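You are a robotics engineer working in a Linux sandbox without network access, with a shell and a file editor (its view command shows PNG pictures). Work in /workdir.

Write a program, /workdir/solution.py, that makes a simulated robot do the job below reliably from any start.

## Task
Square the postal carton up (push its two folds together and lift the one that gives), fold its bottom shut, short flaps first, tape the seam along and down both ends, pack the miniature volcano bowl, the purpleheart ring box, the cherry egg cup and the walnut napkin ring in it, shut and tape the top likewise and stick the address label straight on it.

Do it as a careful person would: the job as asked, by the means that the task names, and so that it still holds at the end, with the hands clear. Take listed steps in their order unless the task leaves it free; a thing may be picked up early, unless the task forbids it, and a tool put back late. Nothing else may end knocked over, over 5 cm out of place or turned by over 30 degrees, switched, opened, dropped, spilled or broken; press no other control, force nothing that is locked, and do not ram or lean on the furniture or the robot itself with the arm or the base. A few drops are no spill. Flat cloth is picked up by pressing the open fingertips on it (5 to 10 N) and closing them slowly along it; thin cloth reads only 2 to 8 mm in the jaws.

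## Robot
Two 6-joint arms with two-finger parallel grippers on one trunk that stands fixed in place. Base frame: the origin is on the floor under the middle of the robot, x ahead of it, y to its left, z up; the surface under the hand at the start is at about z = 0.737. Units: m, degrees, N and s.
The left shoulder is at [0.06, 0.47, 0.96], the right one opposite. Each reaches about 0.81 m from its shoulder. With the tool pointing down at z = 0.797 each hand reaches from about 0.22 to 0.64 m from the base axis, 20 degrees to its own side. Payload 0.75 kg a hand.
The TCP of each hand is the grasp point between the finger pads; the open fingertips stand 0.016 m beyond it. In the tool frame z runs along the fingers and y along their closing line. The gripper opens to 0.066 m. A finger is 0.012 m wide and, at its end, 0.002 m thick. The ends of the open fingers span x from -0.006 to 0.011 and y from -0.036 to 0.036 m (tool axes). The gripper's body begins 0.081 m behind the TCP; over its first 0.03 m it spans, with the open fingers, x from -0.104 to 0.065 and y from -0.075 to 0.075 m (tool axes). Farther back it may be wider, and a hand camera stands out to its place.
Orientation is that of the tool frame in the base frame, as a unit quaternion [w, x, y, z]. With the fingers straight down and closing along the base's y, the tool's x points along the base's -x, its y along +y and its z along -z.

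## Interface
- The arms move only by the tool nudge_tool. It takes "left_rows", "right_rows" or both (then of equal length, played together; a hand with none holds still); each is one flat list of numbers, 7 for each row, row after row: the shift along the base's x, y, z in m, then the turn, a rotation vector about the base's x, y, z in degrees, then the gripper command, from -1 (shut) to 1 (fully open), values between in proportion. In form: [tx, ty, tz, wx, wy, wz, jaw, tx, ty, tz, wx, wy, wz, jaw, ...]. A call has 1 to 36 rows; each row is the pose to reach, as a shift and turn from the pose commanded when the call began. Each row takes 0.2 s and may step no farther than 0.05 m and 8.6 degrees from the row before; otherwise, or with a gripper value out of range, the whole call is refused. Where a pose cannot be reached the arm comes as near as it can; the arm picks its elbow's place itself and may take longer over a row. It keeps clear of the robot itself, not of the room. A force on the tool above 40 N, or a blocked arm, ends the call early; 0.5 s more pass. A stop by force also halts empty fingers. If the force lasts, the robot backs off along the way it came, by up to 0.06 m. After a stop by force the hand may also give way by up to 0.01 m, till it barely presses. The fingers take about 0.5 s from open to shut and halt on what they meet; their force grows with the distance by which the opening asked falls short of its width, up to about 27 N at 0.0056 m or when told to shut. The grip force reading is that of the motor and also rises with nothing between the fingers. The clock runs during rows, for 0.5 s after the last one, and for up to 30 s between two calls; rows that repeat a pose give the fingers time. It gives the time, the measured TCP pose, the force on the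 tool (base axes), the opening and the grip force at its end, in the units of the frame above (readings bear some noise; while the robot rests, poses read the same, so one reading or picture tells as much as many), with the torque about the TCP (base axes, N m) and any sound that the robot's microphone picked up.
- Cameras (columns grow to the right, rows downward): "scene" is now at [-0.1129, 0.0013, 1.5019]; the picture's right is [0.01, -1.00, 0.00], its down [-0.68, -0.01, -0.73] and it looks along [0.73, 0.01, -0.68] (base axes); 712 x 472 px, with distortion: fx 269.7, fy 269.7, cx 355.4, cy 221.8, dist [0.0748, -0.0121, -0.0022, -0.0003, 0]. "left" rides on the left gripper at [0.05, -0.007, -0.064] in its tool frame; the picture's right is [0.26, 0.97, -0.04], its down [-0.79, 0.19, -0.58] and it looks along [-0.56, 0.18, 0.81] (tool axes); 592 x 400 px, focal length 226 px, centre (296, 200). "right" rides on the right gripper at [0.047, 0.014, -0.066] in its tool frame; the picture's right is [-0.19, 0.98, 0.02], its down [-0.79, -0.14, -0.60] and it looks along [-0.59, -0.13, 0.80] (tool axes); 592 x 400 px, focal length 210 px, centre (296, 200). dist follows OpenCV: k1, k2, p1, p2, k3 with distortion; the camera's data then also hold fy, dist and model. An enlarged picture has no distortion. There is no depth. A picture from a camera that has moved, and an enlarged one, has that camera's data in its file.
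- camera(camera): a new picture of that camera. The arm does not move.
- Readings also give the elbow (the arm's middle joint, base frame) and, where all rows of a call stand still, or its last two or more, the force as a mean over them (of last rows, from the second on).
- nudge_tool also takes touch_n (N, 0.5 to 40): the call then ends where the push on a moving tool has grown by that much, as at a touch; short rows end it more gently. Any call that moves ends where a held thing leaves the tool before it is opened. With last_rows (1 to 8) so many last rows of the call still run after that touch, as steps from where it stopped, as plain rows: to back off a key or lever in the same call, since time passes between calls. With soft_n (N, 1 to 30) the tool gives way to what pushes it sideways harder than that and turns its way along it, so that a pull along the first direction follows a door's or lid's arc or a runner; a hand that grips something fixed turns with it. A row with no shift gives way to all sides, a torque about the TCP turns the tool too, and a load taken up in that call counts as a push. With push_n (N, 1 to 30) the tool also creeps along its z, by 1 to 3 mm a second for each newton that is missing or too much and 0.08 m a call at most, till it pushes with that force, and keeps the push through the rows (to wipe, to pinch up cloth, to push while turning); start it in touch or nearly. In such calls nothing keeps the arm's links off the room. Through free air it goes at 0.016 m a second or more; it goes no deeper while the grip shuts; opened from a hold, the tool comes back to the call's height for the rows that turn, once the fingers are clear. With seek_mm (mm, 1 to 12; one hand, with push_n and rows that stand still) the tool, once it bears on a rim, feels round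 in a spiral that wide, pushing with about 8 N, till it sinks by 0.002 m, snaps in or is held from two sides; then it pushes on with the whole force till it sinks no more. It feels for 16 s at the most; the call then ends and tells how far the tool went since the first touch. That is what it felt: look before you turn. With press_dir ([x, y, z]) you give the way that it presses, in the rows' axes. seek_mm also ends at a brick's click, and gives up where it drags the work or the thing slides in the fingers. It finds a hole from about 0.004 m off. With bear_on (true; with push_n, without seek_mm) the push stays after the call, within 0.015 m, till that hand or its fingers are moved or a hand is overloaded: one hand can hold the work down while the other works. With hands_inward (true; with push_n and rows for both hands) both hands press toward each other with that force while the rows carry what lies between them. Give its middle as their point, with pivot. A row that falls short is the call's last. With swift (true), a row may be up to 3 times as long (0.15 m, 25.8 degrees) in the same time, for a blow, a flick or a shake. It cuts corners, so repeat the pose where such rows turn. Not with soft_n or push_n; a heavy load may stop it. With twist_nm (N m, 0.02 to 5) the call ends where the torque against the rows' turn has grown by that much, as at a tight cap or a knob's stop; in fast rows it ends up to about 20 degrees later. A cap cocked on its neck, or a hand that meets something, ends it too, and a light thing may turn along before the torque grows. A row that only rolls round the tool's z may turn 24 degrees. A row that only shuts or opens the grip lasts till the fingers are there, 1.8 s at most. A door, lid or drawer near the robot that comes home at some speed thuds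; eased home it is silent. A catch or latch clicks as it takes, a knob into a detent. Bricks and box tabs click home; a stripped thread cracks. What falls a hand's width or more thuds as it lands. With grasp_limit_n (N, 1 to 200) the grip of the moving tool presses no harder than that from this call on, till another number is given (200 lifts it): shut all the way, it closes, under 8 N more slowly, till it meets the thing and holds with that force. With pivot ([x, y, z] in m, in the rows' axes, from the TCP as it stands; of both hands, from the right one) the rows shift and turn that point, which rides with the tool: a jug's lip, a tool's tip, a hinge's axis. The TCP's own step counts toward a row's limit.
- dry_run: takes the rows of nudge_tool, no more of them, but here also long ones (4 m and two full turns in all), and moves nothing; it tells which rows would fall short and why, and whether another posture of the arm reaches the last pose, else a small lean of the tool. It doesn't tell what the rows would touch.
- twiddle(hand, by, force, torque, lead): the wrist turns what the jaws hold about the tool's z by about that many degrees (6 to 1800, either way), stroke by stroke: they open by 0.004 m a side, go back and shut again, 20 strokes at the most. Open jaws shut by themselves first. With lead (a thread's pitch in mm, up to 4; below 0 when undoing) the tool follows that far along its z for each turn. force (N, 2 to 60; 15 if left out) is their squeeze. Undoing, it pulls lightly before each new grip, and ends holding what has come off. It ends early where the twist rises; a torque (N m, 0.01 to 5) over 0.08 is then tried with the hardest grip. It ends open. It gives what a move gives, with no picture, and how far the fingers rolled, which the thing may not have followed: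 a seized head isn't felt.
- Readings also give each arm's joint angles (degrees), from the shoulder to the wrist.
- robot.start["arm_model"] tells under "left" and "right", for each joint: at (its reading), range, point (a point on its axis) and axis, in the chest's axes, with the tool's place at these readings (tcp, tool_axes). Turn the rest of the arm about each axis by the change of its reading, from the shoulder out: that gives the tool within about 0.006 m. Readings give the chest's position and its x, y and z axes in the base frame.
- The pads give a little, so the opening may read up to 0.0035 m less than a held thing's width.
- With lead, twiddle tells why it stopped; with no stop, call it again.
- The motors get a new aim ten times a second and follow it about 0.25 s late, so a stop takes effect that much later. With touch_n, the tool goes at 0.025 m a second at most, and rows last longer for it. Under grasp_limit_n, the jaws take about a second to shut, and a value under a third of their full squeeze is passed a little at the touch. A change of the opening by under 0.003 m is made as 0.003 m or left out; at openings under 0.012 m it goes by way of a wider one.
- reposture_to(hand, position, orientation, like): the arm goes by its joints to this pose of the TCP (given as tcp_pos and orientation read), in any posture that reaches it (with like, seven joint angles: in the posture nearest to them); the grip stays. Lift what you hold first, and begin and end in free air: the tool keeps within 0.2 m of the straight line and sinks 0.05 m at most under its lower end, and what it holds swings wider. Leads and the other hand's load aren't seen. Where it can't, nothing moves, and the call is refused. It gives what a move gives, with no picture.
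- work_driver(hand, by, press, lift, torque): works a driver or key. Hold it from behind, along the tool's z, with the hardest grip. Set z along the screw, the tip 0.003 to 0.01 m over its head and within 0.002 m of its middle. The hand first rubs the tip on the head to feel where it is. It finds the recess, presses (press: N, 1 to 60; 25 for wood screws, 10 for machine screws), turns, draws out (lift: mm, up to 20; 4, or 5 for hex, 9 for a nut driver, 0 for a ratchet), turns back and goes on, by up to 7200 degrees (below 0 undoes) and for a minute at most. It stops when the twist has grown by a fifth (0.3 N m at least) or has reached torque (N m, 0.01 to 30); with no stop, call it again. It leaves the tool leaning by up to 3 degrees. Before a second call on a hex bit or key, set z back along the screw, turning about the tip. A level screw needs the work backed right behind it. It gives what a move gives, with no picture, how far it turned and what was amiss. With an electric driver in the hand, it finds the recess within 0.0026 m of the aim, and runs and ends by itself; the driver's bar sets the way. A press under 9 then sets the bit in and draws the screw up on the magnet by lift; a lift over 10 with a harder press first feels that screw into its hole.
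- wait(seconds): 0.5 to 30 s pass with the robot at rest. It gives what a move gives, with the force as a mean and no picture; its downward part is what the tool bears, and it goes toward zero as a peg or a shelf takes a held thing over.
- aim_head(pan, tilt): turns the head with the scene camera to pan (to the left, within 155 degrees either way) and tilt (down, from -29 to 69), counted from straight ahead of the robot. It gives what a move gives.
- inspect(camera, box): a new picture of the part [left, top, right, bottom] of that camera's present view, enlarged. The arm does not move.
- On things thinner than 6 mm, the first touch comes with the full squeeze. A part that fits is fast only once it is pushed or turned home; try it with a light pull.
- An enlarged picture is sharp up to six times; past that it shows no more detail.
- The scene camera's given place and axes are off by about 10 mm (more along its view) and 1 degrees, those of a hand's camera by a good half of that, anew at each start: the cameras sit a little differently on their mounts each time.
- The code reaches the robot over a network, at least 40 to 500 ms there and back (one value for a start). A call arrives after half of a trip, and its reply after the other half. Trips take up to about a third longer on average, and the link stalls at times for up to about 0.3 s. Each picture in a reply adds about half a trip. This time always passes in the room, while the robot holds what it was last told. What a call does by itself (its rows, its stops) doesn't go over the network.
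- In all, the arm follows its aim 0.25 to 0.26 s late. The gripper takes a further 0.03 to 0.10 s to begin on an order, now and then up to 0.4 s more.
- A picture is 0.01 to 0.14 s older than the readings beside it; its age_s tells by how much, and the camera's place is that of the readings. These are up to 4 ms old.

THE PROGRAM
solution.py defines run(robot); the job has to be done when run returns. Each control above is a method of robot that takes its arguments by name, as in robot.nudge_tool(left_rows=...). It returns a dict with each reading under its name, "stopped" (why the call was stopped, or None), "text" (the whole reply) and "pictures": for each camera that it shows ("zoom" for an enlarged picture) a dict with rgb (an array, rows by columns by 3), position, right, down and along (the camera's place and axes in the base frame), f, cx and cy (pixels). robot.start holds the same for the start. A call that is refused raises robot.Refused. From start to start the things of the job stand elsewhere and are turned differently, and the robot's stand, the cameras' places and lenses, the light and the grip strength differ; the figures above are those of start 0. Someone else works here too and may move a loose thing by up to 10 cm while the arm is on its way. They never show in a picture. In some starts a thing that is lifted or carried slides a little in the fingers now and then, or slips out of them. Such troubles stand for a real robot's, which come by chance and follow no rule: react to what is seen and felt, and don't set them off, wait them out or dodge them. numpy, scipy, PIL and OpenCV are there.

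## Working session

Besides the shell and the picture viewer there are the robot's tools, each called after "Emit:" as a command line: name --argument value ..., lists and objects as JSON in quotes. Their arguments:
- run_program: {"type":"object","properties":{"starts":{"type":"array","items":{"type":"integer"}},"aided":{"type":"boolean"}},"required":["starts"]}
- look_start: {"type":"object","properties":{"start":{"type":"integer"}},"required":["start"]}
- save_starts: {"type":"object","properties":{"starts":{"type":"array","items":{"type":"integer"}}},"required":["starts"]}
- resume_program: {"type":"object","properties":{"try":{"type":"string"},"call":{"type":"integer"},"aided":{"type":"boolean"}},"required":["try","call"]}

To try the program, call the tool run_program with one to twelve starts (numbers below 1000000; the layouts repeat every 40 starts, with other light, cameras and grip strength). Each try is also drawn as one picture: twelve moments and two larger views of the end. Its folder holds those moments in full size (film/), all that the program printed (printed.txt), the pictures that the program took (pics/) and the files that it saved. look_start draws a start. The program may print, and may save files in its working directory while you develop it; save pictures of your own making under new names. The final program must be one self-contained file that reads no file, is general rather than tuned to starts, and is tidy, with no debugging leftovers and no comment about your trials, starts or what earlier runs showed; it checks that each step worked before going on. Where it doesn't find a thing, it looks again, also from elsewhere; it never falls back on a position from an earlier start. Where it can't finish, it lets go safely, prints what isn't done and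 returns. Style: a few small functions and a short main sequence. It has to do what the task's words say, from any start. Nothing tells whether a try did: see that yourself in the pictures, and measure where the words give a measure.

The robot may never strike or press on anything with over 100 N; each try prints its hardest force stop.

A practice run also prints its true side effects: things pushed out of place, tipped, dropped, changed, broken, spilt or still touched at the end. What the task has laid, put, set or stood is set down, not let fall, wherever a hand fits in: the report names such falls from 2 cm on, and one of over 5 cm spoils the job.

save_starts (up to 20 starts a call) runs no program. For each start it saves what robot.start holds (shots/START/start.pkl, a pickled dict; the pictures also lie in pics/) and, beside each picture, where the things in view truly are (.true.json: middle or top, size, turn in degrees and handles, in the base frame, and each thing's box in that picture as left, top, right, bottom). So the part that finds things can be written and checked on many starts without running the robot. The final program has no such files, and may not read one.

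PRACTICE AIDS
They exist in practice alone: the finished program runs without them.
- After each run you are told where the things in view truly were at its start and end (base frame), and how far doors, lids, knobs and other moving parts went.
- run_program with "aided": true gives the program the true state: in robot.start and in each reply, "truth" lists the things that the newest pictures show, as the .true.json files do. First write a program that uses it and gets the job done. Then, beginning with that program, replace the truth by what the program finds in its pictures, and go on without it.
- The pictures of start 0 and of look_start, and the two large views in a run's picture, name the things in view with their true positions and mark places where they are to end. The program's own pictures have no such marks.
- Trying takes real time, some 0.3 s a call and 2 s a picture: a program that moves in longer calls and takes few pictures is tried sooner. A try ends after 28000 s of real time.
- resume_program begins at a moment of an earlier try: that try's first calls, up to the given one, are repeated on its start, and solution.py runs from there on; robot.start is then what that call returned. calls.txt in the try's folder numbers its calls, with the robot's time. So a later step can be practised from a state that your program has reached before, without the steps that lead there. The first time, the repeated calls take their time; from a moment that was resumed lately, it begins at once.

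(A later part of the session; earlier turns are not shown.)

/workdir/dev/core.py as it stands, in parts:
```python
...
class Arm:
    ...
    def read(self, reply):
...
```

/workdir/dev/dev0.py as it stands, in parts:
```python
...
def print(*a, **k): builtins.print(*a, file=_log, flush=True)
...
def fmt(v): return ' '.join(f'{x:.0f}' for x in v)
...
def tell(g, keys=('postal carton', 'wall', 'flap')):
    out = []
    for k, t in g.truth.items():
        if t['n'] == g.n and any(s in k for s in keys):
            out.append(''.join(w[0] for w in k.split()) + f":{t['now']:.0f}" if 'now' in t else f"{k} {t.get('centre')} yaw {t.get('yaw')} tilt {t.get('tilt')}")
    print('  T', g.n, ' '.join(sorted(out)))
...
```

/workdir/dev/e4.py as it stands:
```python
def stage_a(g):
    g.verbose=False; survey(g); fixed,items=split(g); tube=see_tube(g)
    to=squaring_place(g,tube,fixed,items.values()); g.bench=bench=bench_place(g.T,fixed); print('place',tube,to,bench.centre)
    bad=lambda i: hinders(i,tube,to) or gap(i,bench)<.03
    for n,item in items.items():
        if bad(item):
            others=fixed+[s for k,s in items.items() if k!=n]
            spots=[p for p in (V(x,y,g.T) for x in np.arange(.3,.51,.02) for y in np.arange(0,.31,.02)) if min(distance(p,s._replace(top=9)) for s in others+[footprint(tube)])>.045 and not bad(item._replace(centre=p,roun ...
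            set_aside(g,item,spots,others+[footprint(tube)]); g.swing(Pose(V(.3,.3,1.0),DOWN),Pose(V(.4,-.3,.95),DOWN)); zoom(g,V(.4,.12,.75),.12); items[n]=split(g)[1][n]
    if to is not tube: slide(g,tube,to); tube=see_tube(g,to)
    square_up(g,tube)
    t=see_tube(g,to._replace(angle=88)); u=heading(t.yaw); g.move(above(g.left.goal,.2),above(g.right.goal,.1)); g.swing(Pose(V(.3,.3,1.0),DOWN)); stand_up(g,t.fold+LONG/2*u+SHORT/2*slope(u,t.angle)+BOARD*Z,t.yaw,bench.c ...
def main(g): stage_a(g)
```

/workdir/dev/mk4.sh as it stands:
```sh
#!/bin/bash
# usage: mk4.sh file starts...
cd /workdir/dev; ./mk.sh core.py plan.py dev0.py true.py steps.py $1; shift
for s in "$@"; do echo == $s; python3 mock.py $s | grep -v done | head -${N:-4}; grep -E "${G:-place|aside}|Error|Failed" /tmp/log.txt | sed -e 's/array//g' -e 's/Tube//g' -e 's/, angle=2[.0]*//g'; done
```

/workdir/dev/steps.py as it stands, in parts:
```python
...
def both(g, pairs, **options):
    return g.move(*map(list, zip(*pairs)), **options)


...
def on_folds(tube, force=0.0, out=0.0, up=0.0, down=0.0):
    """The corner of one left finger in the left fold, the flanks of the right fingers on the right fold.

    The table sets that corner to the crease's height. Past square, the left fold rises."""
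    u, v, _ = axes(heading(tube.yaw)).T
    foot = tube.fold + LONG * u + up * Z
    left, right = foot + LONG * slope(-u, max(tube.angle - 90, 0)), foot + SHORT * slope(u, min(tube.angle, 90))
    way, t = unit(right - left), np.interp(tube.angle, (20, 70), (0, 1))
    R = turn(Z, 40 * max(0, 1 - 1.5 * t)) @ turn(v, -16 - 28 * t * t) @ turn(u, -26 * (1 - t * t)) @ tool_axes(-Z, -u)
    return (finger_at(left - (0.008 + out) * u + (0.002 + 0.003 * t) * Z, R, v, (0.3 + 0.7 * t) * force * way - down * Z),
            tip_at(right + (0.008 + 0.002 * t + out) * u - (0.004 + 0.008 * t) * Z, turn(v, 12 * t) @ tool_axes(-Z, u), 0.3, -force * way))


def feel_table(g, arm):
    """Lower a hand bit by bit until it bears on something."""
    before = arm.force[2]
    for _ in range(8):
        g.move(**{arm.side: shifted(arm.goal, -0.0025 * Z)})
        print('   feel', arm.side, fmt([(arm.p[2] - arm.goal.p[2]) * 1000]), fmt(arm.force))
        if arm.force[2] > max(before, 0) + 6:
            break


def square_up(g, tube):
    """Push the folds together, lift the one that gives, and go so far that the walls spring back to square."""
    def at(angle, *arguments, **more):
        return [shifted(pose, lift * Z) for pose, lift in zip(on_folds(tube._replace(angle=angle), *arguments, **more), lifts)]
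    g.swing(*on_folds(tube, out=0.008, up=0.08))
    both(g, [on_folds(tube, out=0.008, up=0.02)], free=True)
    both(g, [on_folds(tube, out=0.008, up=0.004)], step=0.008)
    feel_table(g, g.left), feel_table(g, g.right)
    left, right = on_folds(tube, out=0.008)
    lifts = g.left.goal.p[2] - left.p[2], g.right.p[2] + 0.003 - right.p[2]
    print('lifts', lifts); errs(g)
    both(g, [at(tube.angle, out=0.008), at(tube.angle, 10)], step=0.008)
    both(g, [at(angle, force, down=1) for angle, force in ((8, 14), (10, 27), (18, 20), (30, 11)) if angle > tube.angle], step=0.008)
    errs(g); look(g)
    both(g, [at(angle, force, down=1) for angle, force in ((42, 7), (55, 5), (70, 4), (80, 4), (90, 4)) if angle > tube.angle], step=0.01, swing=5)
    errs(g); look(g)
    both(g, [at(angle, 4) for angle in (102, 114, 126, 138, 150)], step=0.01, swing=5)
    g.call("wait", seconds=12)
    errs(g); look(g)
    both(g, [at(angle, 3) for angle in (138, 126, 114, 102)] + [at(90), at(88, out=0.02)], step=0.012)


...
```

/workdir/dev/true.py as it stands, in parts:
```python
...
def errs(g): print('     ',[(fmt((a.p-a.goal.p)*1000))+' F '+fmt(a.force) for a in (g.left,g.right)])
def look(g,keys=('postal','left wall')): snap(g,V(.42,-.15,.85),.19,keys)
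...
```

```bash
cd /workdir; cat dev/dev0.py; cat dev/res.py
```

```text
import json, pickle, builtins, traceback
_calls = open('calls.pkl', 'wb'); _log = open('log.txt', 'w')
np.set_printoptions(precision=4, suppress=True, linewidth=200)
def print(*a, **k): builtins.print(*a, file=_log, flush=True)
def V(*a): return np.array(a, float)
def fmt(v): return ' '.join(f'{x:.0f}' for x in v)
import io
STATE = None; _states = open('states.pkl', 'wb')
class _Pk(pickle.Pickler):
    def persistent_id(self, o):
        return o.__name__ if isinstance(o, type) and globals().get(o.__name__) is o else None
class _Un(pickle.Unpickler):
    def persistent_load(self, k): return globals()[k]
_Rig = Rig
class Rig(_Rig):
    verbose = True
    def __init__(self, robot):
        self.truth = {}; self.n = 0
        super().__init__(robot)
        self.note(robot.start)
        pickle.dump({k: v for k, v in robot.start.items() if k != 'pictures'}, open('start.pkl', 'wb'))
        for a in (self.left, self.right):
            j = SHUT if robot.start[a.side + '_grip_force'] > 8 else a.gap / .033 - 1
            a.goal = a.goal._replace(jaw=min(j, 1)); a.sent = a.sent._replace(jaw=min(j, 1))
        if STATE: self.__dict__.update(_Un(io.BytesIO(STATE)).load()); self.note(robot.start)
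    def dump(self):
        b = io.BytesIO(); _Pk(b).dump({k: v for k, v in self.__dict__.items() if k not in ('robot', 'cam', 'verbose')})
        pickle.dump((self.n, b.getvalue()), _states); _states.flush()
    def note(self, r):
        tr = r.get("truth")
        if tr:
            for t in (tr['things'] if isinstance(tr, dict) else tr):
                t['n'] = self.n
                self.truth[t['name'].replace('postal carton ', '').replace('red tape', 'tape')] = t
    def call(self, name, **kw):
        self.dump(); self.n += 1
        r = super().call(name, **kw); self.note(r)
        pickle.dump((name, kw, {k: v for k, v in r.items() if k != 'pictures'}), _calls); _calls.flush()
        self.dump()
        if name not in ('inspect', 'camera'):
            extra = [l[:190] for l in r['text'].split('\n') if l and not l.startswith(('left_', 'right_', 'left joints', 'right joints', 'chest', 'head', 'clock', 'stops so far'))]
            if extra: print('  !', self.n, extra)
        return r
    def play(self, poses, free, options):
        for a in poses:
            q = a.q; worst = 99; sing = 99
            for P in poses[a]:
                q2 = joints(a.side, P.p, P.R, q); worst = min(worst, margin(q2)); q = q if q2 is None else q2; sing = min(sing, abs(q[5]))
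            if worst < 1 or sing < 10: print('  !! limit', self.n + 1, a.side, round(worst), 'sing', round(sing), fmt(q))
        ok = super().play(poses, free, options)
        self.dump()
        if self.verbose:
            for a in poses: self.say(a)
        return ok
    def say(self, a):
        print(f"[{self.n}] {a.side[0]} tip {fmt(a.tip*1000)} err {fmt((a.p-a.goal.p)*1000)} rot {fmt(rotvec(a.R@a.goal.R.T))} F {fmt(a.force)} gap {a.gap*1000:.1f} q {fmt(a.q[[0,1,3,4,5,6]])}")
    def show(self, *keys):
        for k, t in self.truth.items():
            if t['n'] == self.n and any(s in k for s in keys):
                print('  T', self.n, k, {a: b for a, b in t.items() if a not in ('name', 'box', 'n')})
def _project(cam, P):
    d = np.asarray(P, float) - cam['position']
    x, y, z = d @ cam['right'], d @ cam['down'], d @ cam['along']
    x, y = x / z, y / z
    if 'dist' in cam:
        k1, k2, p1, p2, k3 = cam['dist']; r2 = x * x + y * y; s = 1 + k1 * r2 + k2 * r2 * r2 + k3 * r2 ** 3
        x, y = x * s + 2 * p1 * x * y + p2 * (r2 + 2 * x * x), y * s + p1 * (r2 + 2 * y * y) + 2 * p2 * x * y
    return np.stack([cam['cx'] + cam['f'] * x, cam['cy'] + cam.get('fy', cam['f']) * y], -1)
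def zoom(g, P, half):
    if not hasattr(g, 'cam'): g.cam = g.call('camera', camera='scene')['pictures']['scene']
    c = _project(g.cam, P); h = half * g.cam['f'] / ((P - g.cam['position']) @ g.cam['along'])
    return g.call('inspect', camera='scene', box=[int(c[0] - 1.5 * h), int(c[1] - h), int(c[0] + 1.5 * h), int(c[1] + h)])['pictures']['zoom']
def tell(g, keys=('postal carton', 'wall', 'flap')):
    out = []
    for k, t in g.truth.items():
        if t['n'] == g.n and any(s in k for s in keys):
            out.append(''.join(w[0] for w in k.split()) + f":{t['now']:.0f}" if 'now' in t else f"{k} {t.get('centre')} yaw {t.get('yaw')} tilt {t.get('tilt')}")
    print('  T', g.n, ' '.join(sorted(out)))
def snap(g, P=None, half=0.2, keys=('postal carton', 'wall', 'flap')):
    zoom(g, V(.45, -.13, .83) if P is None else P, half); tell(g, keys)
def dirv(deg): return V(np.cos(np.radians(deg)), np.sin(np.radians(deg)), 0)
def lean(toward, deg): return -Z * np.cos(np.radians(deg)) + toward * np.sin(np.radians(deg))
def frame(g):
    t = g.truth['postal carton']; u = dirv(t['yaw']); return V(*t['centre'][:2], g.T), u, np.cross(Z, u)
def flat_axes(toward, deg, cam):
    side = np.cross(Z, toward); return tool_axes(lean(toward, deg), side * np.sign(side @ cam))
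def gun_true(g, guess):
    from scipy.optimize import least_squares
    t = g.truth['tape gun']; c = V(*t['centre']); h = V(*t['handles'][0]) - c
    def res(w):
        R = Rot.from_rotvec(w).as_matrix() @ guess
        return np.r_[(R @ V(-.093, -.018, 0) - h) / .0006, (np.degrees(np.arccos(np.clip(R[2, 2], -1, 1))) - t['tilt']) / .4, (np.abs(R[2]) @ V(.307, .125, .058) - np.diff(t['foot_top_z'])) / .001, np.cross(R[:,1],g.right.R[:,1]) * 40]
    return c, Rot.from_rotvec(min((least_squares(res, g.right.R[:,1]*k + 1e-3) for k in (-.7,0,.7)),key=lambda r:r.cost).x).as_matrix() @ guess
#!/usr/bin/env python3
import sys,pickle,glob
d=glob.glob(f'/workdir/runs/{sys.argv[1]}*')[0]; f=open(d+'/states.pkl','rb'); S={}
while True:
    try: n,b=pickle.load(f); S[n]=b
    except EOFError: break
n=int(sys.argv[2]) if len(sys.argv)>2 else max(S)
open('/workdir/dev/st.py','w').write(f'\nSTATE={S[n]!r}\n'); print(d,n)
```

```bash
cd /workdir; grep -n "def corner_axes" -A48 runs/047_start10/solution.py | cut -c1-260; cat dev/mock.py | head -60
```

```text
514:def corner_axes(u,way,psi,ly,s):
515-    y=slope(turn(Z,way*psi)@u,ly); f=turn(Z,way*(psi-90))@u; w=np.cross(f,y)*way
516-    k=np.sin(np.radians(s))/w[2]; x=f*np.sqrt(1-k*k)+k*w; z=np.cross(x,y); z*=-np.sign(z[2])
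517-    return tool_axes(z,-x)
518-def run(robot):
519-  try:
520-    g=Rig(robot); g.verbose=False; survey(g); T=g.T; K=('postal','left wall')
521-    g.swing(Pose(V(.4,.1,.9),DOWN),Pose(V(.4,-.3,.9),DOWN))
522-    for way,psi,ly,s,ff,dn in ((-1,60,25,15,.6,3),(1,60,25,15,.6,3),(-1,60,25,20,.9,3),(-1,45,25,15,.3,2),(-1,60,25,10,.6,5)):
523-        c,u,v=frame(g); R=corner_axes(u,way,psi,ly,s); print('trial',way,psi,ly,s,ff,dn)
524-        def P(a=2,F=0,out=0,z=0,down=(dn,0)):
525-            a=np.radians(a); C=c+.105*u+.15*(np.cos(a)*u+np.sin(a)*Z)+.004*Z
526-            return (finger_at(c-(.113+z/10)*u+(z+.002)*Z,R,-Z,ff*max(F-3,0)*u-down[0]*Z),tip_at(C+(.008+out)*u+(z-.008)*Z,tool_axes(-Z,u),0,-F*u-down[1]*Z))
527-        g.swing(*P(z=.08,out=.01,down=(0,0))); both(g,[P(z=.02,out=.01,down=(0,0))],free=True)
528-        both(g,[P(out=.01,down=(dn,1)),P(down=(dn,1)),P(2,7,down=(dn,1))],step=.008); g.say(g.left); g.say(g.right)
529-        for a,F in ((8,12),(8,18),(8,24)):
530-            both(g,[P(a,F)],step=.008,hold=1); snap(g,c-.08*u,.08,K); g.say(g.left); g.say(g.right)
531-            if g.truth.get('left wall',{}).get('now',0)>5: break
532-        both(g,[P(2,5),P(out=.005)],step=.008); both(g,[P(z=.08,out=.008,down=(0,0))])
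533-    c,u,v=frame(g); m=c+.075*u+.011*Z; g.swing(Pose(V(.35,.2,.95),DOWN),tip_at(m+.04*Z,DOWN,OPEN))
534-    g.move(right=[tip_at(m,DOWN,OPEN,-5*Z)],step=.008); look(g); g.say(g.right)
535-    g.move(right=[tip_at(m+.04*X,DOWN,OPEN,-5*Z+2*X)],step=.008); look(g); g.say(g.right)
536-    g.move(right=[tip_at(m+.04*X,turn(Z,30)@DOWN,OPEN,-5*Z)],step=.008); look(g); g.say(g.right)
537-    g.move(right=[tip_at(m+.1*Z,DOWN,OPEN)])
538-  except Exception: print(traceback.format_exc())
import sys,os,pickle,json,glob,numpy as np
os.chdir('/tmp'); S={}; exec(open('/workdir/solution.py').read(),S)
s=sys.argv[1]
class Refused(Exception): pass
class Mock:
    Refused=Refused
    def __init__(m):
        if len(sys.argv)>2:
            f=open(f'/workdir/runs/{s}/calls.pkl','rb'); tr={}; last={}
            for i in range(int(sys.argv[2])):
                try: r=pickle.load(f)[2]
                except EOFError: break
                last.update(r); t=r.get('truth') or []
                for x in (t['things'] if isinstance(t,dict) else t): tr[x['name']]=x
            m.start=dict(last,pictures=pickle.load(open('/workdir/shots/0/start.pkl','rb'))['pictures'],truth=list(tr.values()))
        else:
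            m.start=pickle.load(open(f'/workdir/shots/{s}/start.pkl','rb'))
            m.start['truth']=[t for f in glob.glob(f'/workdir/shots/{s}/pics/*.true.json') for t in json.load(open(f))['things']]
            if os.path.exists(f'/workdir/runs/007_start{s}/data.pkl'): m.start['truth']+=list(pickle.load(open(f'/workdir/runs/007_start{s}/data.pkl','rb'))['truth'].values())
        m.r=dict(m.start,text='',stopped=None); m.r['pictures']=dict(m.r['pictures'],zoom=m.r['pictures']['scene'])
    def nudge_tool(m,**k):
        L=sys._getframe(3).f_locals
        for a,P in L['rows'].items():
            q=a.q
            for x,_ in P[:L['count']]:
                q2=S['joints'](a.side,x.p,x.R,q); q=q if q2 is None else q2
            m.r.update({a.side+'_tcp_pos':x.p,a.side+'_orientation':np.roll(S['Rot'].from_matrix(x.R).as_quat(),1),a.side+'_joint angles':q,a.side+'_finger_gap':max(.004,(x.jaw+1)*.033)})
        return dict(m.r)
    def __getattr__(m,n): return lambda **k: dict(m.r)
S['run'](Mock()); os.system("grep '!!' log.txt | cut -c1-150 | head -20; echo mock done")
```

```bash
cd /workdir/dev; cat fl.py; echo ------; cat long0.py; echo ------; cat gun0.py; echo -----; cat e2.py
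```

```text
def both(g,pairs,**k): return g.move(*map(list,zip(*pairs)),**k)
def hinge(g,name,end='bottom'):
    t=g.truth[f'{name} {end} flap']; m=V(*g.truth['inside']['top']); p=V(*t['pivot']); n=unit(np.cross(Z,t['axis'])); n*=np.sign(n@(m-p)); return p,n
def onflap(h,a,r,t=.004):
    p,n=h; a=np.radians(a); return p+r*(np.cos(a)*Z+np.sin(a)*n)+t*(np.sin(a)*Z-np.cos(a)*n)
up=lambda P,d: P._replace(p=P.p+d)
S0=V(.42,-.13,.88)
------
def run(robot):
    g = Rig(robot); T=g.T
    def rd(): g.call('camera',camera='scene'); tell(g,('flap','left wall','postal'))
    H=[hinge(g,'front'),hinge(g,'back')]; u=unit(hinge(g,'left')[1])
    def P(a,r,t=.004,F=0):
        return [tip_at(onflap(h,a,r,t),tool_axes(-Z+s*u*.8+h[1]*l,c),SHUT,F*unit(onflap(h,a,r,0)-onflap(h,a,r,1))) for h,s,l,c in zip(H,(1,-1),(.3,0),(-X,-X))]
    both(g,[P(0,.058,F=1),P(15,.058,F=6),P(45,.062,F=7)],step=.006); rd()
    both(g,[P(70,.06,F=6),P(90,.055,F=6)],step=.006); g.call('wait',seconds=8); snap(g,S0)
    both(g,[P(70,.055),P(30,.08)],step=.015); snap(g,S0)
    g.move(right=Pose(g.right.p+.15*u+.03*Z))
    m=(hinge(g,'front')[0]+hinge(g,'back')[0])/2; u=unit(hinge(g,'left')[1])
    R=tool_axes(lean(u,35),u)
    g.swing(tip_at(m-.06*u+.08*Z,tool_axes(lean(u,35),-u),OPEN))
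    g.move(tip_at(m-.06*u+.004*Z,g.left.goal.R,OPEN,-11*Z),step=.008); snap(g,S0)
------
ROLLER=V(.141,-.05,0)
def gun_axes(d,phi):
    x=-Z*np.cos(np.radians(phi))+d*np.sin(np.radians(phi)); z=np.cross(Z,d)
    return np.column_stack([x,np.cross(z,x),z])
def measure(g,update=True):
    a=g.right
    if g.truth.get('tape gun',dict(n=0))['n']!=g.n: zoom(g,a.p,.12)
    if g.truth.get('tape gun',dict(n=0))['n']!=g.n: print('no gun'); return
    c,G=gun_true(g,a.R@g.G); o=a.R.T@(c+G@ROLLER-a.p); Gt=a.R.T@G
    if update: g.G=Gt; g.o=o
    B=np.column_stack([g.d,np.cross(Z,g.d),Z]); x=B.T@G[:,0]; z=B.T@G[:,2]
    print('  roller(box)',fmt(B.T@(c+G@ROLLER-g.m)*1000),'phi',fmt([np.degrees(np.arctan2(x[0],-x[2]))]),'skew,roll',fmt(np.degrees(z[[0,2]])),'in tool',fmt(o*1000),fmt(rotvec(Gt@np.diag([1,-1,-1.]))))
def gun(g,s,h,phi,Fs=0,Fz=0,l=0):
    R=gun_axes(g.d,phi)@g.G.T; return Pose(g.m+s*g.d+h*Z+l*np.cross(Z,g.d)-R@g.o,R,None,Fs*g.d+(Fz+4.4)*Z)
-----
def folds(b,M,al,be,F,leans,off=-.015):
    u,v,w=M.T; a_,b_=np.radians([al,be])
    A=b+.21*(-np.cos(b_)*u+np.sin(b_)*w); C=b+.15*(np.cos(a_)*u+np.sin(a_)*w); d=unit(C-A)
    out=np.interp(al+be,[0,90,160],[0,.002,.005])
    ax=lambda s,l: tool_axes(s*u*np.sin(np.radians(l))-w*np.cos(np.radians(l)),-v)
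    return tip_at(A-out*d+off*v,ax(1,leans[0]),SHUT,F*d),tip_at(C+out*d+off*v,ax(-1,leans[1]),SHUT,-F*d)
def both(g,pairs,**k): return g.move(*map(list,zip(*pairs)),**k)
def moved(P,R,about,shift): return P._replace(p=about+shift+R@(P.p-about),R=R@P.R,push=R@P.push)
def run(robot):
    g = Rig(robot); g.T=T=g.truth['postal carton']['foot_top_z'][0]
    g.call('aim_head', pan=-10, tilt=52)
    c,u,v=frame(g); M=np.column_stack([u,v,Z]); b=c+.105*u+.004*Z
    L,R=folds(b,M,2,0,0,(36,32))
    up=lambda P,d: P._replace(p=P.p+d)
    g.swing(up(L,.12*Z-.01*u),up(R,.12*Z+.01*u))
    g.move(up(L,.03*Z-.01*u),up(R,.03*Z+.01*u),free=True)
    g.move(up(L,-.002*Z-.01*u),up(R,.01*u),step=.01)
    L,R=folds(b,M,2,0,5,(36,32)); both(g,[(L,R)],step=.005)
    both(g,[folds(b,M,14,0,9,(36,32)),folds(b,M,18,0,17,(36,32))],step=.008); snap(g)
    both(g,[folds(b,M,a,0,F,(36,l)) for a,F,l in((26,12,35),(36,8,40),(48,5,45),(60,4,50),(75,3,60))],step=.012); snap(g)
    both(g,[folds(b,M,a,be,F,l) for a,be,F,l in((80,8,3,(42,65)),(85,18,3,(55,70)),(92,28,3.5,(70,80)))],step=.012); snap(g,V(.42,-.13,.9))
    both(g,[folds(b,M,a,be,F,l) for a,be,F,l in((100,38,4,(85,88)),(110,45,4,(90,90)))],step=.012); snap(g,V(.42,-.13,.9))
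    print('AC',norm(g.left.tip-g.right.tip))
    L,R=folds(b+.06*Z,M,85,45.4,2.5,(90,90)); both(g,[(L,R)],step=.012); snap(g,V(.42,-.13,.9))
    m=(L.p+R.p)/2; aim=V(.42,-.13,m[2])
    both(g,[[moved(P,turn(u,-90*t),m,(aim-m)*t) for P in (L,R)] for t in np.linspace(0,1,7)[1:]],step=.012,swing=4); snap(g,V(.42,-.13,.9))
```

```bash
cd /workdir; sed -n 1,32p runs/047_start10/log.txt | cut -c1-130 | sed -e 's/gap.*//' -e 's/postal carton//'; echo; grep -v "^\[.*l tip" runs/047_start19/log.txt | sed -n 1,12p | cut -c1-130| sed -e 's/gap.*//' -e 's/postal carton//'
```

```text
trial -1 60 25 15 0.6 3
[13] l tip 377 -77 764 err 1 -1 1 rot -0 0 0 F -3 10 9 
[13] r tip 468 -419 747 err -2 6 -1 rot -0 0 1 F 0 -5 4 
  T 15 lw:2  [0.419, -0.162, 0.752] yaw -80.0 tilt 2
[15] l tip 377 -77 764 err 1 -1 1 rot 0 0 0 F -9 17 7 
[15] r tip 466 -419 758 err -4 5 -6 rot -0 1 1 F 3 -10 -4 
  T 17 lw:6  [0.419, -0.162, 0.749] yaw -80.0 tilt 0
[17] l tip 377 -77 764 err 1 -1 1 rot -0 0 0 F -4 15 10 
[17] r tip 464 -419 759 err -5 5 -5 rot -0 1 1 F 2 -17 -2 
trial 1 60 25 15 0.6 3
[22] l tip 425 -60 763 err -0 1 -0 rot 0 0 -0 F -5 9 9 
[22] r tip 468 -421 748 err -1 -1 -1 rot -0 -0 0 F 2 -8 5 
  T 24 lw:2  [0.418, -0.157, 0.752] yaw -80.0 tilt 2
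[24] l tip 425 -60 763 err -0 1 -0 rot 0 -0 -0 F -3 9 7 
[24] r tip 462 -414 759 err -7 5 -5 rot 0 1 1 F 3 -11 -3 
  T 26 lw:2  [0.418, -0.157, 0.752] yaw -80.0 tilt 2
[26] l tip 425 -60 763 err -1 1 0 rot 1 -0 -0 F -2 13 6 
[26] r tip 462 -414 759 err -6 5 -4 rot -0 1 1 F 4 -17 -2 
  T 28 lw:7  [0.418, -0.156, 0.749] yaw -80.0 tilt 0
[28] l tip 425 -59 763 err -1 1 0 rot 1 -0 -1 F -2 16 6 
[28] r tip 462 -413 760 err -6 6 -3 rot -0 1 2 F 6 -22 -2 
trial -1 60 25 20 0.9 3
[33] l tip 378 -64 765 err 0 0 2 rot 0 1 -0 F -7 14 11 
[33] r tip 466 -420 748 err 0 -4 -1 rot -0 -0 -1 F 3 -8 6 
  T 35 lw:2  [0.42, -0.15, 0.754] yaw -80.0 tilt 2
[35] l tip 378 -65 765 err 1 -0 2 rot 0 1 0 F -2 13 10 
[35] r tip 461 -408 762 err -5 6 -2 rot 0 1 1 F 2 -10 -3 
  T 37 lw:8  [0.42, -0.15, 0.749] yaw -80.0 tilt 0
[37] l tip 378 -65 765 err 1 -0 2 rot 0 1 1 F -6 20 5 
[37] r tip 462 -407 763 err -4 7 -1 rot -0 0 1 F 4 -17 -3 
trial -1 45 25 15 0.3 2
[42] l tip 385 -64 764 err 1 0 1 rot -0 -0 0 F -6 9 4 

trial -1 60 25 15 0.6 3
[13] r tip 365 -413 734 err 0 -2 -0 rot 0 0 -1 F -3 -7 7 
  T 15 lw:2  [0.34, -0.14, 0.739] yaw -85.0 tilt 2
[15] r tip 364 -403 749 err -1 7 -1 rot 0 0 -0 F 0 -9 -3 
  T 17 lw:2  [0.341, -0.14, 0.739] yaw -85.0 tilt 2
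[17] r tip 365 -402 749 err -0 7 -1 rot 0 0 -1 F 2 -13 -2 
  T 19 lw:8  [0.341, -0.14, 0.735] yaw -85.0 tilt 0
[19] r tip 365 -401 749 err 0 8 -0 rot 0 0 -1 F 2 -18 -2 
trial 1 60 25 15 0.6 3
[24] r tip 364 -396 734 err 0 7 -1 rot 0 -0 1 F -3 -5 4 
  T 26 lw:2  [0.339, -0.13, 0.739] yaw -84.0 tilt 2
[26] r tip 365 -391 750 err 1 10 -0 rot 0 -1 1 F 2 -6 -3 
```

```bash
cd /workdir/dev; python3 - <<'E'
s=open('steps.py').read()
a=s.index("    both(g, [on_folds(tube, out=0.008, up=0.004)], step=0.008)"); b=s.index("    both(g, [at(angle, force, down=1) for angle, force in ((42, 7)")
s=s[:a]+'''    both(g, [on_folds(tube, out=0.008, up=0.007)], step=0.008)
    feel_table(g, g.left), feel_table(g, g.right)
    left, right = on_folds(tube, out=0.008)
    lifts = g.left.goal.p[2] - left.p[2], g.right.p[2] + 0.002 - right.p[2]
    print('lifts', lifts); errs(g)
    both(g, [at(tube.angle, out=0.008), at(tube.angle, 8)], step=0.008)
    for angle, force in ((6, 13), (8, 18), (9, 23), (10, 27), (15, 24), (22, 17), (30, 11)):
        if angle > tube.angle:
            both(g, [at(angle, force, down=1)], step=0.008, hold=1)
            tell(g,('left wall',))
    errs(g); look(g)
'''+s[b:]
s=s.replace("(0.3 + 0.7 * t) * force * way","(0.5 + 0.5 * t) * force * way").replace("""        print('   feel', arm.side, fmt([(arm.p[2] - arm.goal.p[2]) * 1000]), fmt(arm.force))\n""","")
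open('steps.py','w').write(s)
E
G="place" ./mk4.sh e4.py 7 14 23 4 | cut -c1-200
```

```text
== 7
place (fold=([ 0.4458, -0.0226,  0.735 ]), yaw=-75.0) (fold=([ 0.38 , -0.08 ,  0.735]), yaw=-90) [ 0.4   -0.125  0.735]
== 14
place (fold=([0.4138, 0.0246, 0.734 ]), yaw=-85.0) (fold=([0.4138, 0.0246, 0.734 ]), yaw=-85.0) [ 0.4   -0.125  0.734]
== 23
place (fold=([0.4677, 0.0189, 0.746 ]), yaw=-92.0) (fold=([ 0.42 , -0.06 ,  0.746]), yaw=-90) [ 0.4   -0.125  0.746]
== 4
place (fold=([ 0.3545, -0.0521,  0.741 ]), yaw=-87.0) (fold=([ 0.3545, -0.0521,  0.741 ]), yaw=-87.0) [ 0.4   -0.125  0.741]
```

Emit:
run_program --starts '[7,14,23,4]' --aided true

```text
start 7: the program ran to its end; ended at 119 s after 53 calls; force stops 0; side effects: the hand isn't clear of pk cup; picture: runs/053_start7/film.png
truly, at the start (base frame, m): postal carton middle [0.473, -0.124, 0.737], turned -75.0 degrees; miniature volcano bowl middle [0.461, 0.034, 0.746], turned -83.0 degrees; postal carton inside top [0.43, -0.135, 0.814], turned -75.0 degrees; purpleheart ring box middle [0.295, 0.096, 0.756], turned -143.0 degrees; cherry egg cup middle [0.355, 0.146, 0.755], turned -115.0 degrees; walnut napkin ring middle [0.392, 0.043, 0.751], turned 124.0 degrees; address label middle [0.576, 0.11, 0.81], turned -76.0 degrees; jaw screw middle [0.359, 0.239, 0.769], turned -163.0 degrees; postal carton front bottom flap middle [0.387, -0.146, 0.737], turned to 0.0 degrees (shut 90.0, open 0.0); postal carton back bottom flap middle [0.426, -0.291, 0.746], turned to 0.0 degrees (shut 90.0, open 0.0); postal carton left bottom flap middle [0.384, -0.116, 0.743], turned to 0.0 degrees (shut 90.0, open 0.0); jaw screw middle [0.403, 0.252, 0.769], turned -163.0 degrees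; jaw screw middle [0.446, 0.266, 0.769], turned -163.0 degrees; postal carton back wall middle [0.512, -0.268, 0.746], turned to 178.0 degrees (shut 90.0, open 0.0); postal carton left wall middle [0.466, -0.094, 0.743], turned to 2.0 degrees (shut 90.0, open 0.0); screw rack middle [0.446, 0.266, 0.754], turned -73.0 degrees
truly, at the end (base frame, m): postal carton middle [0.438, -0.134, 0.737], turned -75.0 degrees; miniature volcano bowl middle [0.461, 0.034, 0.746], turned -83.0 degrees; postal carton inside top [0.395, -0.146, 0.814], turned -75.0 degrees; purpleheart ring box middle [0.295, 0.096, 0.756], turned -143.0 degrees; cherry egg cup middle [0.355, 0.146, 0.755], turned -115.0 degrees; walnut napkin ring middle [0.419, 0.116, 0.751], turned 123.0 degrees; address label middle [0.576, 0.11, 0.81], turned -76.0 degrees; postal carton left wall middle [0.43, -0.105, 0.743], turned to 2.0 degrees (shut 90.0, open 0.0); postal carton left bottom flap middle [0.348, -0.127, 0.743], turned to 0.0 degrees (shut 90.0, open 0.0); postal carton back wall middle [0.477, -0.279, 0.746], turned to 178.0 degrees (shut 90.0, open 0.0); postal carton left top flap middle [0.513, -0.083, 0.743], turned to -0.0 degrees (shut 90.0, open 0.0); postal carton back bottom flap middle [0.391, -0.302, 0.746], turned to 0.0 degrees (shut 90.0, open 0.0); postal carton back top flap middle [0.563, -0.256, 0.746], turned to 0.0 degrees (shut 90.0, open 0.0); postal carton front bottom flap middle [0.353, -0.157, 0.737], turned to 0.0 degrees (shut 90.0, open 0.0); postal carton front top flap middle [0.524, -0.111, 0.737], turned to 0.0 degrees (shut 90.0, open 0.0); jaw screw middle [0.359, 0.239, 0.769], turned -163.0 degrees
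truly, parts that move: postal carton front bottom flap turns from 90 (shut) to 0 (open) degrees: 0 at the start, 0 to 0 on the way, 0 at the end; postal carton back bottom flap turns from 90 (shut) to 0 (open) degrees: 0 at the start, 0 to 0 on the way, 0 at the end; postal carton left bottom flap turns from 90 (shut) to 0 (open) degrees: 0 at the start, 0 to 0 on the way, 0 at the end; postal carton back wall turns from 90 (shut) to 0 (open) degrees: 178 at the start, 174.8 to 178 on the way, 178 at the end; postal carton left wall turns from 90 (shut) to 0 (open) degrees: 2 at the start, 2 to 5.2 on the way, 2 at the end; postal carton right bottom flap turns from 90 (shut) to 0 (open) degrees: -0 at the start, -0 to -0 on the way, -0 at the end; postal carton left top flap turns from 90 (shut) to 0 (open) degrees: 0 at the start, 0 to 0 on the way, -0 at the end; postal carton front top flap turns from 90 (shut) to 0 (open) degrees: 0 at the start, 0 to 0 on the way, 0 at the end

start 14: the program ran to its end; ended at 92 s after 45 calls; force stops 1, the hardest at 40 N; side effects: pk carton left is still touched; pk carton right bottom is still touched; picture: runs/053_start14/film.png
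truly, at the start (base frame, m): postal carton middle [0.423, -0.08, 0.736], turned -85.0 degrees; miniature volcano bowl middle [0.333, 0.197, 0.744], turned -9.0 degrees; postal carton inside top [0.378, -0.083, 0.813], turned -85.0 degrees; purpleheart ring box middle [0.289, 0.101, 0.754], turned 87.0 degrees; cherry egg cup middle [0.36, 0.09, 0.755], turned -6.0 degrees; walnut napkin ring middle [0.437, 0.192, 0.75], turned -70.0 degrees; address label middle [0.605, 0.156, 0.809], turned -87.0 degrees; red hex key middle [0.534, 0.286, 0.791], turned -107.0 degrees; jaw screw middle [0.394, 0.329, 0.768], turned 163.0 degrees; jaw screw middle [0.438, 0.315, 0.768], turned 163.0 degrees; jaw screw middle [0.35, 0.343, 0.768], turned 163.0 degrees; jaw screw middle [0.482, 0.302, 0.768], turned 163.0 degrees; screw rack middle [0.438, 0.315, 0.753], turned -107.0 degrees; postal carton left bottom flap middle [0.336, -0.057, 0.742], turned to 0.0 degrees (shut 90.0, open 0.0); postal carton front bottom flap middle [0.334, -0.087, 0.736], turned to 0.0 degrees (shut 90.0, open 0.0); postal carton left wall middle [0.42, -0.05, 0.742], turned to 2.0 degrees (shut 90.0, open 0.0)
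truly, at the end (base frame, m): postal carton middle [0.437, -0.014, 0.802], turned -82.0 degrees; miniature volcano bowl middle [0.333, 0.197, 0.744], turned -9.0 degrees; postal carton inside top [0.386, 0.028, 0.861], turned -82.0 degrees; purpleheart ring box middle [0.289, 0.101, 0.754], turned 87.0 degrees; cherry egg cup middle [0.476, 0.101, 0.755], turned -3.0 degrees; walnut napkin ring middle [0.437, 0.192, 0.75], turned -70.0 degrees; address label middle [0.605, 0.156, 0.809], turned -87.0 degrees; postal carton left bottom flap middle [0.349, 0.002, 0.788], turned to 1.3 degrees (shut 90.0, open 0.0); postal carton left wall middle [0.433, 0.014, 0.789], turned to 2.9 degrees (shut 90.0, open 0.0); postal carton front bottom flap middle [0.349, -0.027, 0.802], turned to -1.4 degrees (shut 90.0, open 0.0); postal carton right wall middle [0.456, -0.149, 0.92], turned to 2.9 degrees (shut 90.0, open 0.0); postal carton back wall middle [0.452, -0.121, 0.907], turned to 177.1 degrees (shut 90.0, open 0.0); postal carton right bottom flap middle [0.372, -0.159, 0.921], turned to 2.4 degrees (shut 90.0, open 0.0); postal carton back bottom flap middle [0.364, -0.132, 0.908], turned to -2.1 degrees (shut 90.0, open 0.0); postal carton right top flap middle [0.54, -0.137, 0.92], turned to -0.0 degrees (shut 90.0, open 0.0); postal carton left top flap middle [0.517, 0.027, 0.79], turned to -1.2 degrees (shut 90.0, open 0.0)
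truly, parts that move: postal carton left bottom flap turns from 90 (shut) to 0 (open) degrees: 0 at the start, 0 to 2.7 on the way, 1.3 at the end; postal carton front bottom flap turns from 90 (shut) to 0 (open) degrees: 0 at the start, -1.6 to 1.1 on the way, -1.4 at the end; postal carton left wall turns from 90 (shut) to 0 (open) degrees: 2 at the start, 2 to 90.9 on the way, 2.9 at the end; postal carton back bottom flap turns from 90 (shut) to 0 (open) degrees: 0 at the start, -4.7 to 0 on the way, -2.1 at the end; postal carton back wall turns from 90 (shut) to 0 (open) degrees: 178 at the start, 89.1 to 178 on the way, 177.1 at the end; postal carton back top flap turns from 90 (shut) to 0 (open) degrees: 0 at the start, 0 to 0 on the way, 0 at the end; postal carton left top flap turns from 90 (shut) to 0 (open) degrees: 0 at the start, -1.2 to 0 on the way, -1.2 at the end; postal carton right bottom flap turns from 90 (shut) to 0 (open) degrees: -0 at the start, -0 to 4.9 on the way, 2.4 at the end

start 23: the program ran to its end; ended at 91 s after 50 calls; force stops 0; side effects: pk ring is still touched; picture: runs/053_start23/film.png
truly, at the start (base frame, m): postal carton middle [0.464, -0.086, 0.748], turned -92.0 degrees; miniature volcano bowl middle [0.308, 0.203, 0.757], turned 6.0 degrees; postal carton inside top [0.42, -0.085, 0.825], turned -92.0 degrees; purpleheart ring box middle [0.367, 0.11, 0.767], turned -79.0 degrees; cherry egg cup middle [0.395, 0.184, 0.767], turned 90.0 degrees; walnut napkin ring middle [0.436, 0.104, 0.762], turned -62.0 degrees; address label middle [0.56, 0.132, 0.821], turned -82.0 degrees; jaw screw middle [0.415, 0.323, 0.78], turned 167.0 degrees; jaw screw middle [0.37, 0.333, 0.78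], turned 167.0 degrees; red hex key middle [0.557, 0.29, 0.803], turned -103.0 degrees; jaw screw middle [0.459, 0.313, 0.78], turned 167.0 degrees; postal carton front bottom flap middle [0.376, -0.083, 0.748], turned to 0.0 degrees (shut 90.0, open 0.0); postal carton left bottom flap middle [0.381, -0.053, 0.754], turned to 0.0 degrees (shut 90.0, open 0.0); postal carton back bottom flap middle [0.37, -0.233, 0.757], turned to 0.0 degrees (shut 90.0, open 0.0); jaw screw middle [0.504, 0.302, 0.78], turned 167.0 degrees; screw rack middle [0.459, 0.313, 0.765], turned -103.0 degrees
truly, at the end (base frame, m): postal carton middle [0.43, -0.083, 0.748], turned -86.0 degrees; miniature volcano bowl middle [0.308, 0.203, 0.757], turned 6.0 degrees; postal carton inside top [0.386, -0.086, 0.825], turned -86.0 degrees; purpleheart ring box middle [0.454, 0.218, 0.767], turned -49.0 degrees; cherry egg cup middle [0.395, 0.184, 0.767], turned 90.0 degrees; walnut napkin ring middle [0.439, 0.118, 0.762], turned -61.0 degrees; address label middle [0.56, 0.132, 0.821], turned -82.0 degrees; postal carton left wall middle [0.428, -0.053, 0.754], turned to 2.0 degrees (shut 90.0, open 0.0); postal carton left bottom flap middle [0.343, -0.059, 0.754], turned to 0.0 degrees (shut 90.0, open 0.0); postal carton back wall middle [0.44, -0.233, 0.757], turned to 178.0 degrees (shut 90.0, open 0.0); postal carton front bottom flap middle [0.341, -0.089, 0.748], turned to 0.2 degrees (shut 90.0, open 0.0); postal carton left top flap middle [0.513, -0.047, 0.754], turned to 0.0 degrees (shut 90.0, open 0.0); postal carton back bottom flap middle [0.352, -0.239, 0.757], turned to 0.0 degrees (shut 90.0, open 0.0); postal carton back top flap middle [0.529, -0.227, 0.757],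 turned to 0.1 degrees (shut 90.0, open 0.0); postal carton right bottom flap middle [0.358, -0.269, 0.751], turned to 0.1 degrees (shut 90.0, open 0.0); postal carton front top flap middle [0.519, -0.077, 0.748], turned to 0.2 degrees (shut 90.0, open 0.0)
truly, parts that move: postal carton front bottom flap turns from 90 (shut) to 0 (open) degrees: 0 at the start, 0 to 0.2 on the way, 0.2 at the end; postal carton left bottom flap turns from 90 (shut) to 0 (open) degrees: 0 at the start, 0 to 0 on the way, 0 at the end; postal carton back bottom flap turns from 90 (shut) to 0 (open) degrees: 0 at the start, 0 to 0 on the way, 0 at the end; postal carton back wall turns from 90 (shut) to 0 (open) degrees: 178 at the start, 170.8 to 178 on the way, 178 at the end; postal carton back top flap turns from 90 (shut) to 0 (open) degrees: 0 at the start, 0 to 0.1 on the way, 0.1 at the end; postal carton left wall turns from 90 (shut) to 0 (open) degrees: 2 at the start, 2 to 9.3 on the way, 2 at the end; postal carton right bottom flap turns from 90 (shut) to 0 (open) degrees: -0 at the start, -0 to 0.1 on the way, 0.1 at the end; postal carton left top flap turns from 90 (shut) to 0 (open) degrees: 0 at the start, 0 to 0 on the way, 0 at the end

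start 4: the program ran to its end; ended at 107 s after 49 calls; force stops 0; side effects: pk carton left bottom is still touched; picture: runs/053_start4/film.png
truly, at the start (base frame, m): postal carton middle [0.36, -0.157, 0.742], turned -87.0 degrees; miniature volcano bowl middle [0.427, 0.125, 0.752], turned -98.0 degrees; postal carton inside top [0.316, -0.159, 0.819], turned -87.0 degrees; purpleheart ring box middle [0.455, 0.048, 0.762], turned -19.0 degrees; cherry egg cup middle [0.503, 0.149, 0.759], turned 61.0 degrees; walnut napkin ring middle [0.312, -0.008, 0.757], turned 141.0 degrees; address label middle [0.61, 0.07, 0.816], turned -100.0 degrees; jaw screw middle [0.39, 0.246, 0.775], turned -177.0 degrees; jaw screw middle [0.436, 0.248, 0.775], turned -177.0 degrees; jaw screw middle [0.482, 0.251, 0.775], turned -177.0 degrees; screw rack middle [0.482, 0.251, 0.759], turned -87.0 degrees; jaw screw middle [0.528, 0.254, 0.775], turned -177.0 degrees; postal carton left bottom flap middle [0.274, -0.132, 0.749], turned to 0.0 degrees (shut 90.0, open 0.0); red hex key middle [0.581, 0.257, 0.798], turned -87.0 degrees; postal carton left wall middle [0.358, -0.127, 0.749], turned to 2.0 degrees (shut 90.0, open 0.0); postal carton front bottom flap middle [0.271, -0.162, 0.742], turned to 0.0 degrees (shut 90.0, open 0.0)
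truly, at the end (base frame, m): postal carton middle [0.379, -0.104, 0.742], turned -87.0 degrees; miniature volcano bowl middle [0.427, 0.125, 0.752], turned -98.0 degrees; postal carton inside top [0.335, -0.106, 0.819], turned -87.0 degrees; purpleheart ring box middle [0.455, 0.048, 0.762], turned -19.0 degrees; cherry egg cup middle [0.503, 0.149, 0.759], turned 61.0 degrees; walnut napkin ring middle [0.32, 0.142, 0.757], turned 142.0 degrees; address label middle [0.61, 0.07, 0.816], turned -100.0 degrees; postal carton left bottom flap middle [0.293, -0.078, 0.749], turned to 0.4 degrees (shut 90.0, open 0.0); postal carton left wall middle [0.378, -0.074, 0.749], turned to 2.0 degrees (shut 90.0, open 0.0); postal carton front bottom flap middle [0.291, -0.108, 0.742], turned to -0.0 degrees (shut 90.0, open 0.0); postal carton left top flap middle [0.463, -0.07, 0.749], turned to -0.0 degrees (shut 90.0, open 0.0); postal carton back wall middle [0.386, -0.254, 0.752], turned to 178.0 degrees (shut 90.0, open 0.0); postal carton front top flap middle [0.468, -0.1, 0.743], turned to 0.4 degrees (shut 90.0, open 0.0); postal carton back bottom flap middle [0.297, -0.258, 0.751], turned to 0.3 degrees (shut 90.0, open 0.0); postal carton right top flap middle [0.472, -0.28, 0.745], turned to 0.0 degrees (shut 90.0, open 0.0); postal carton back top flap middle [0.475, -0.25, 0.751], turned to 0.4 degrees (shut 90.0, open 0.0)
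truly, parts that move: postal carton left bottom flap turns from 90 (shut) to 0 (open) degrees: 0 at the start, 0 to 0.4 on the way, 0.4 at the end; postal carton left wall turns from 90 (shut) to 0 (open) degrees: 2 at the start, 2 to 2.1 on the way, 2 at the end; postal carton front bottom flap turns from 90 (shut) to 0 (open) degrees: 0 at the start, 0 to 0 on the way, -0 at the end; postal carton back top flap turns from 90 (shut) to 0 (open) degrees: 0 at the start, 0 to 0.4 on the way, 0.4 at the end; postal carton back wall turns from 90 (shut) to 0 (open) degrees: 178 at the start, 177.9 to 178 on the way, 178 at the end; postal carton back bottom flap turns from 90 (shut) to 0 (open) degrees: 0 at the start, 0 to 0.3 on the way, 0.3 at the end; postal carton left top flap turns from 90 (shut) to 0 (open) degrees: 0 at the start, -0.3 to 0 on the way, -0 at the end; postal carton front top flap turns from 90 (shut) to 0 (open) degrees: 0 at the start, 0 to 0.8 on the way, 0.4 at the end
```

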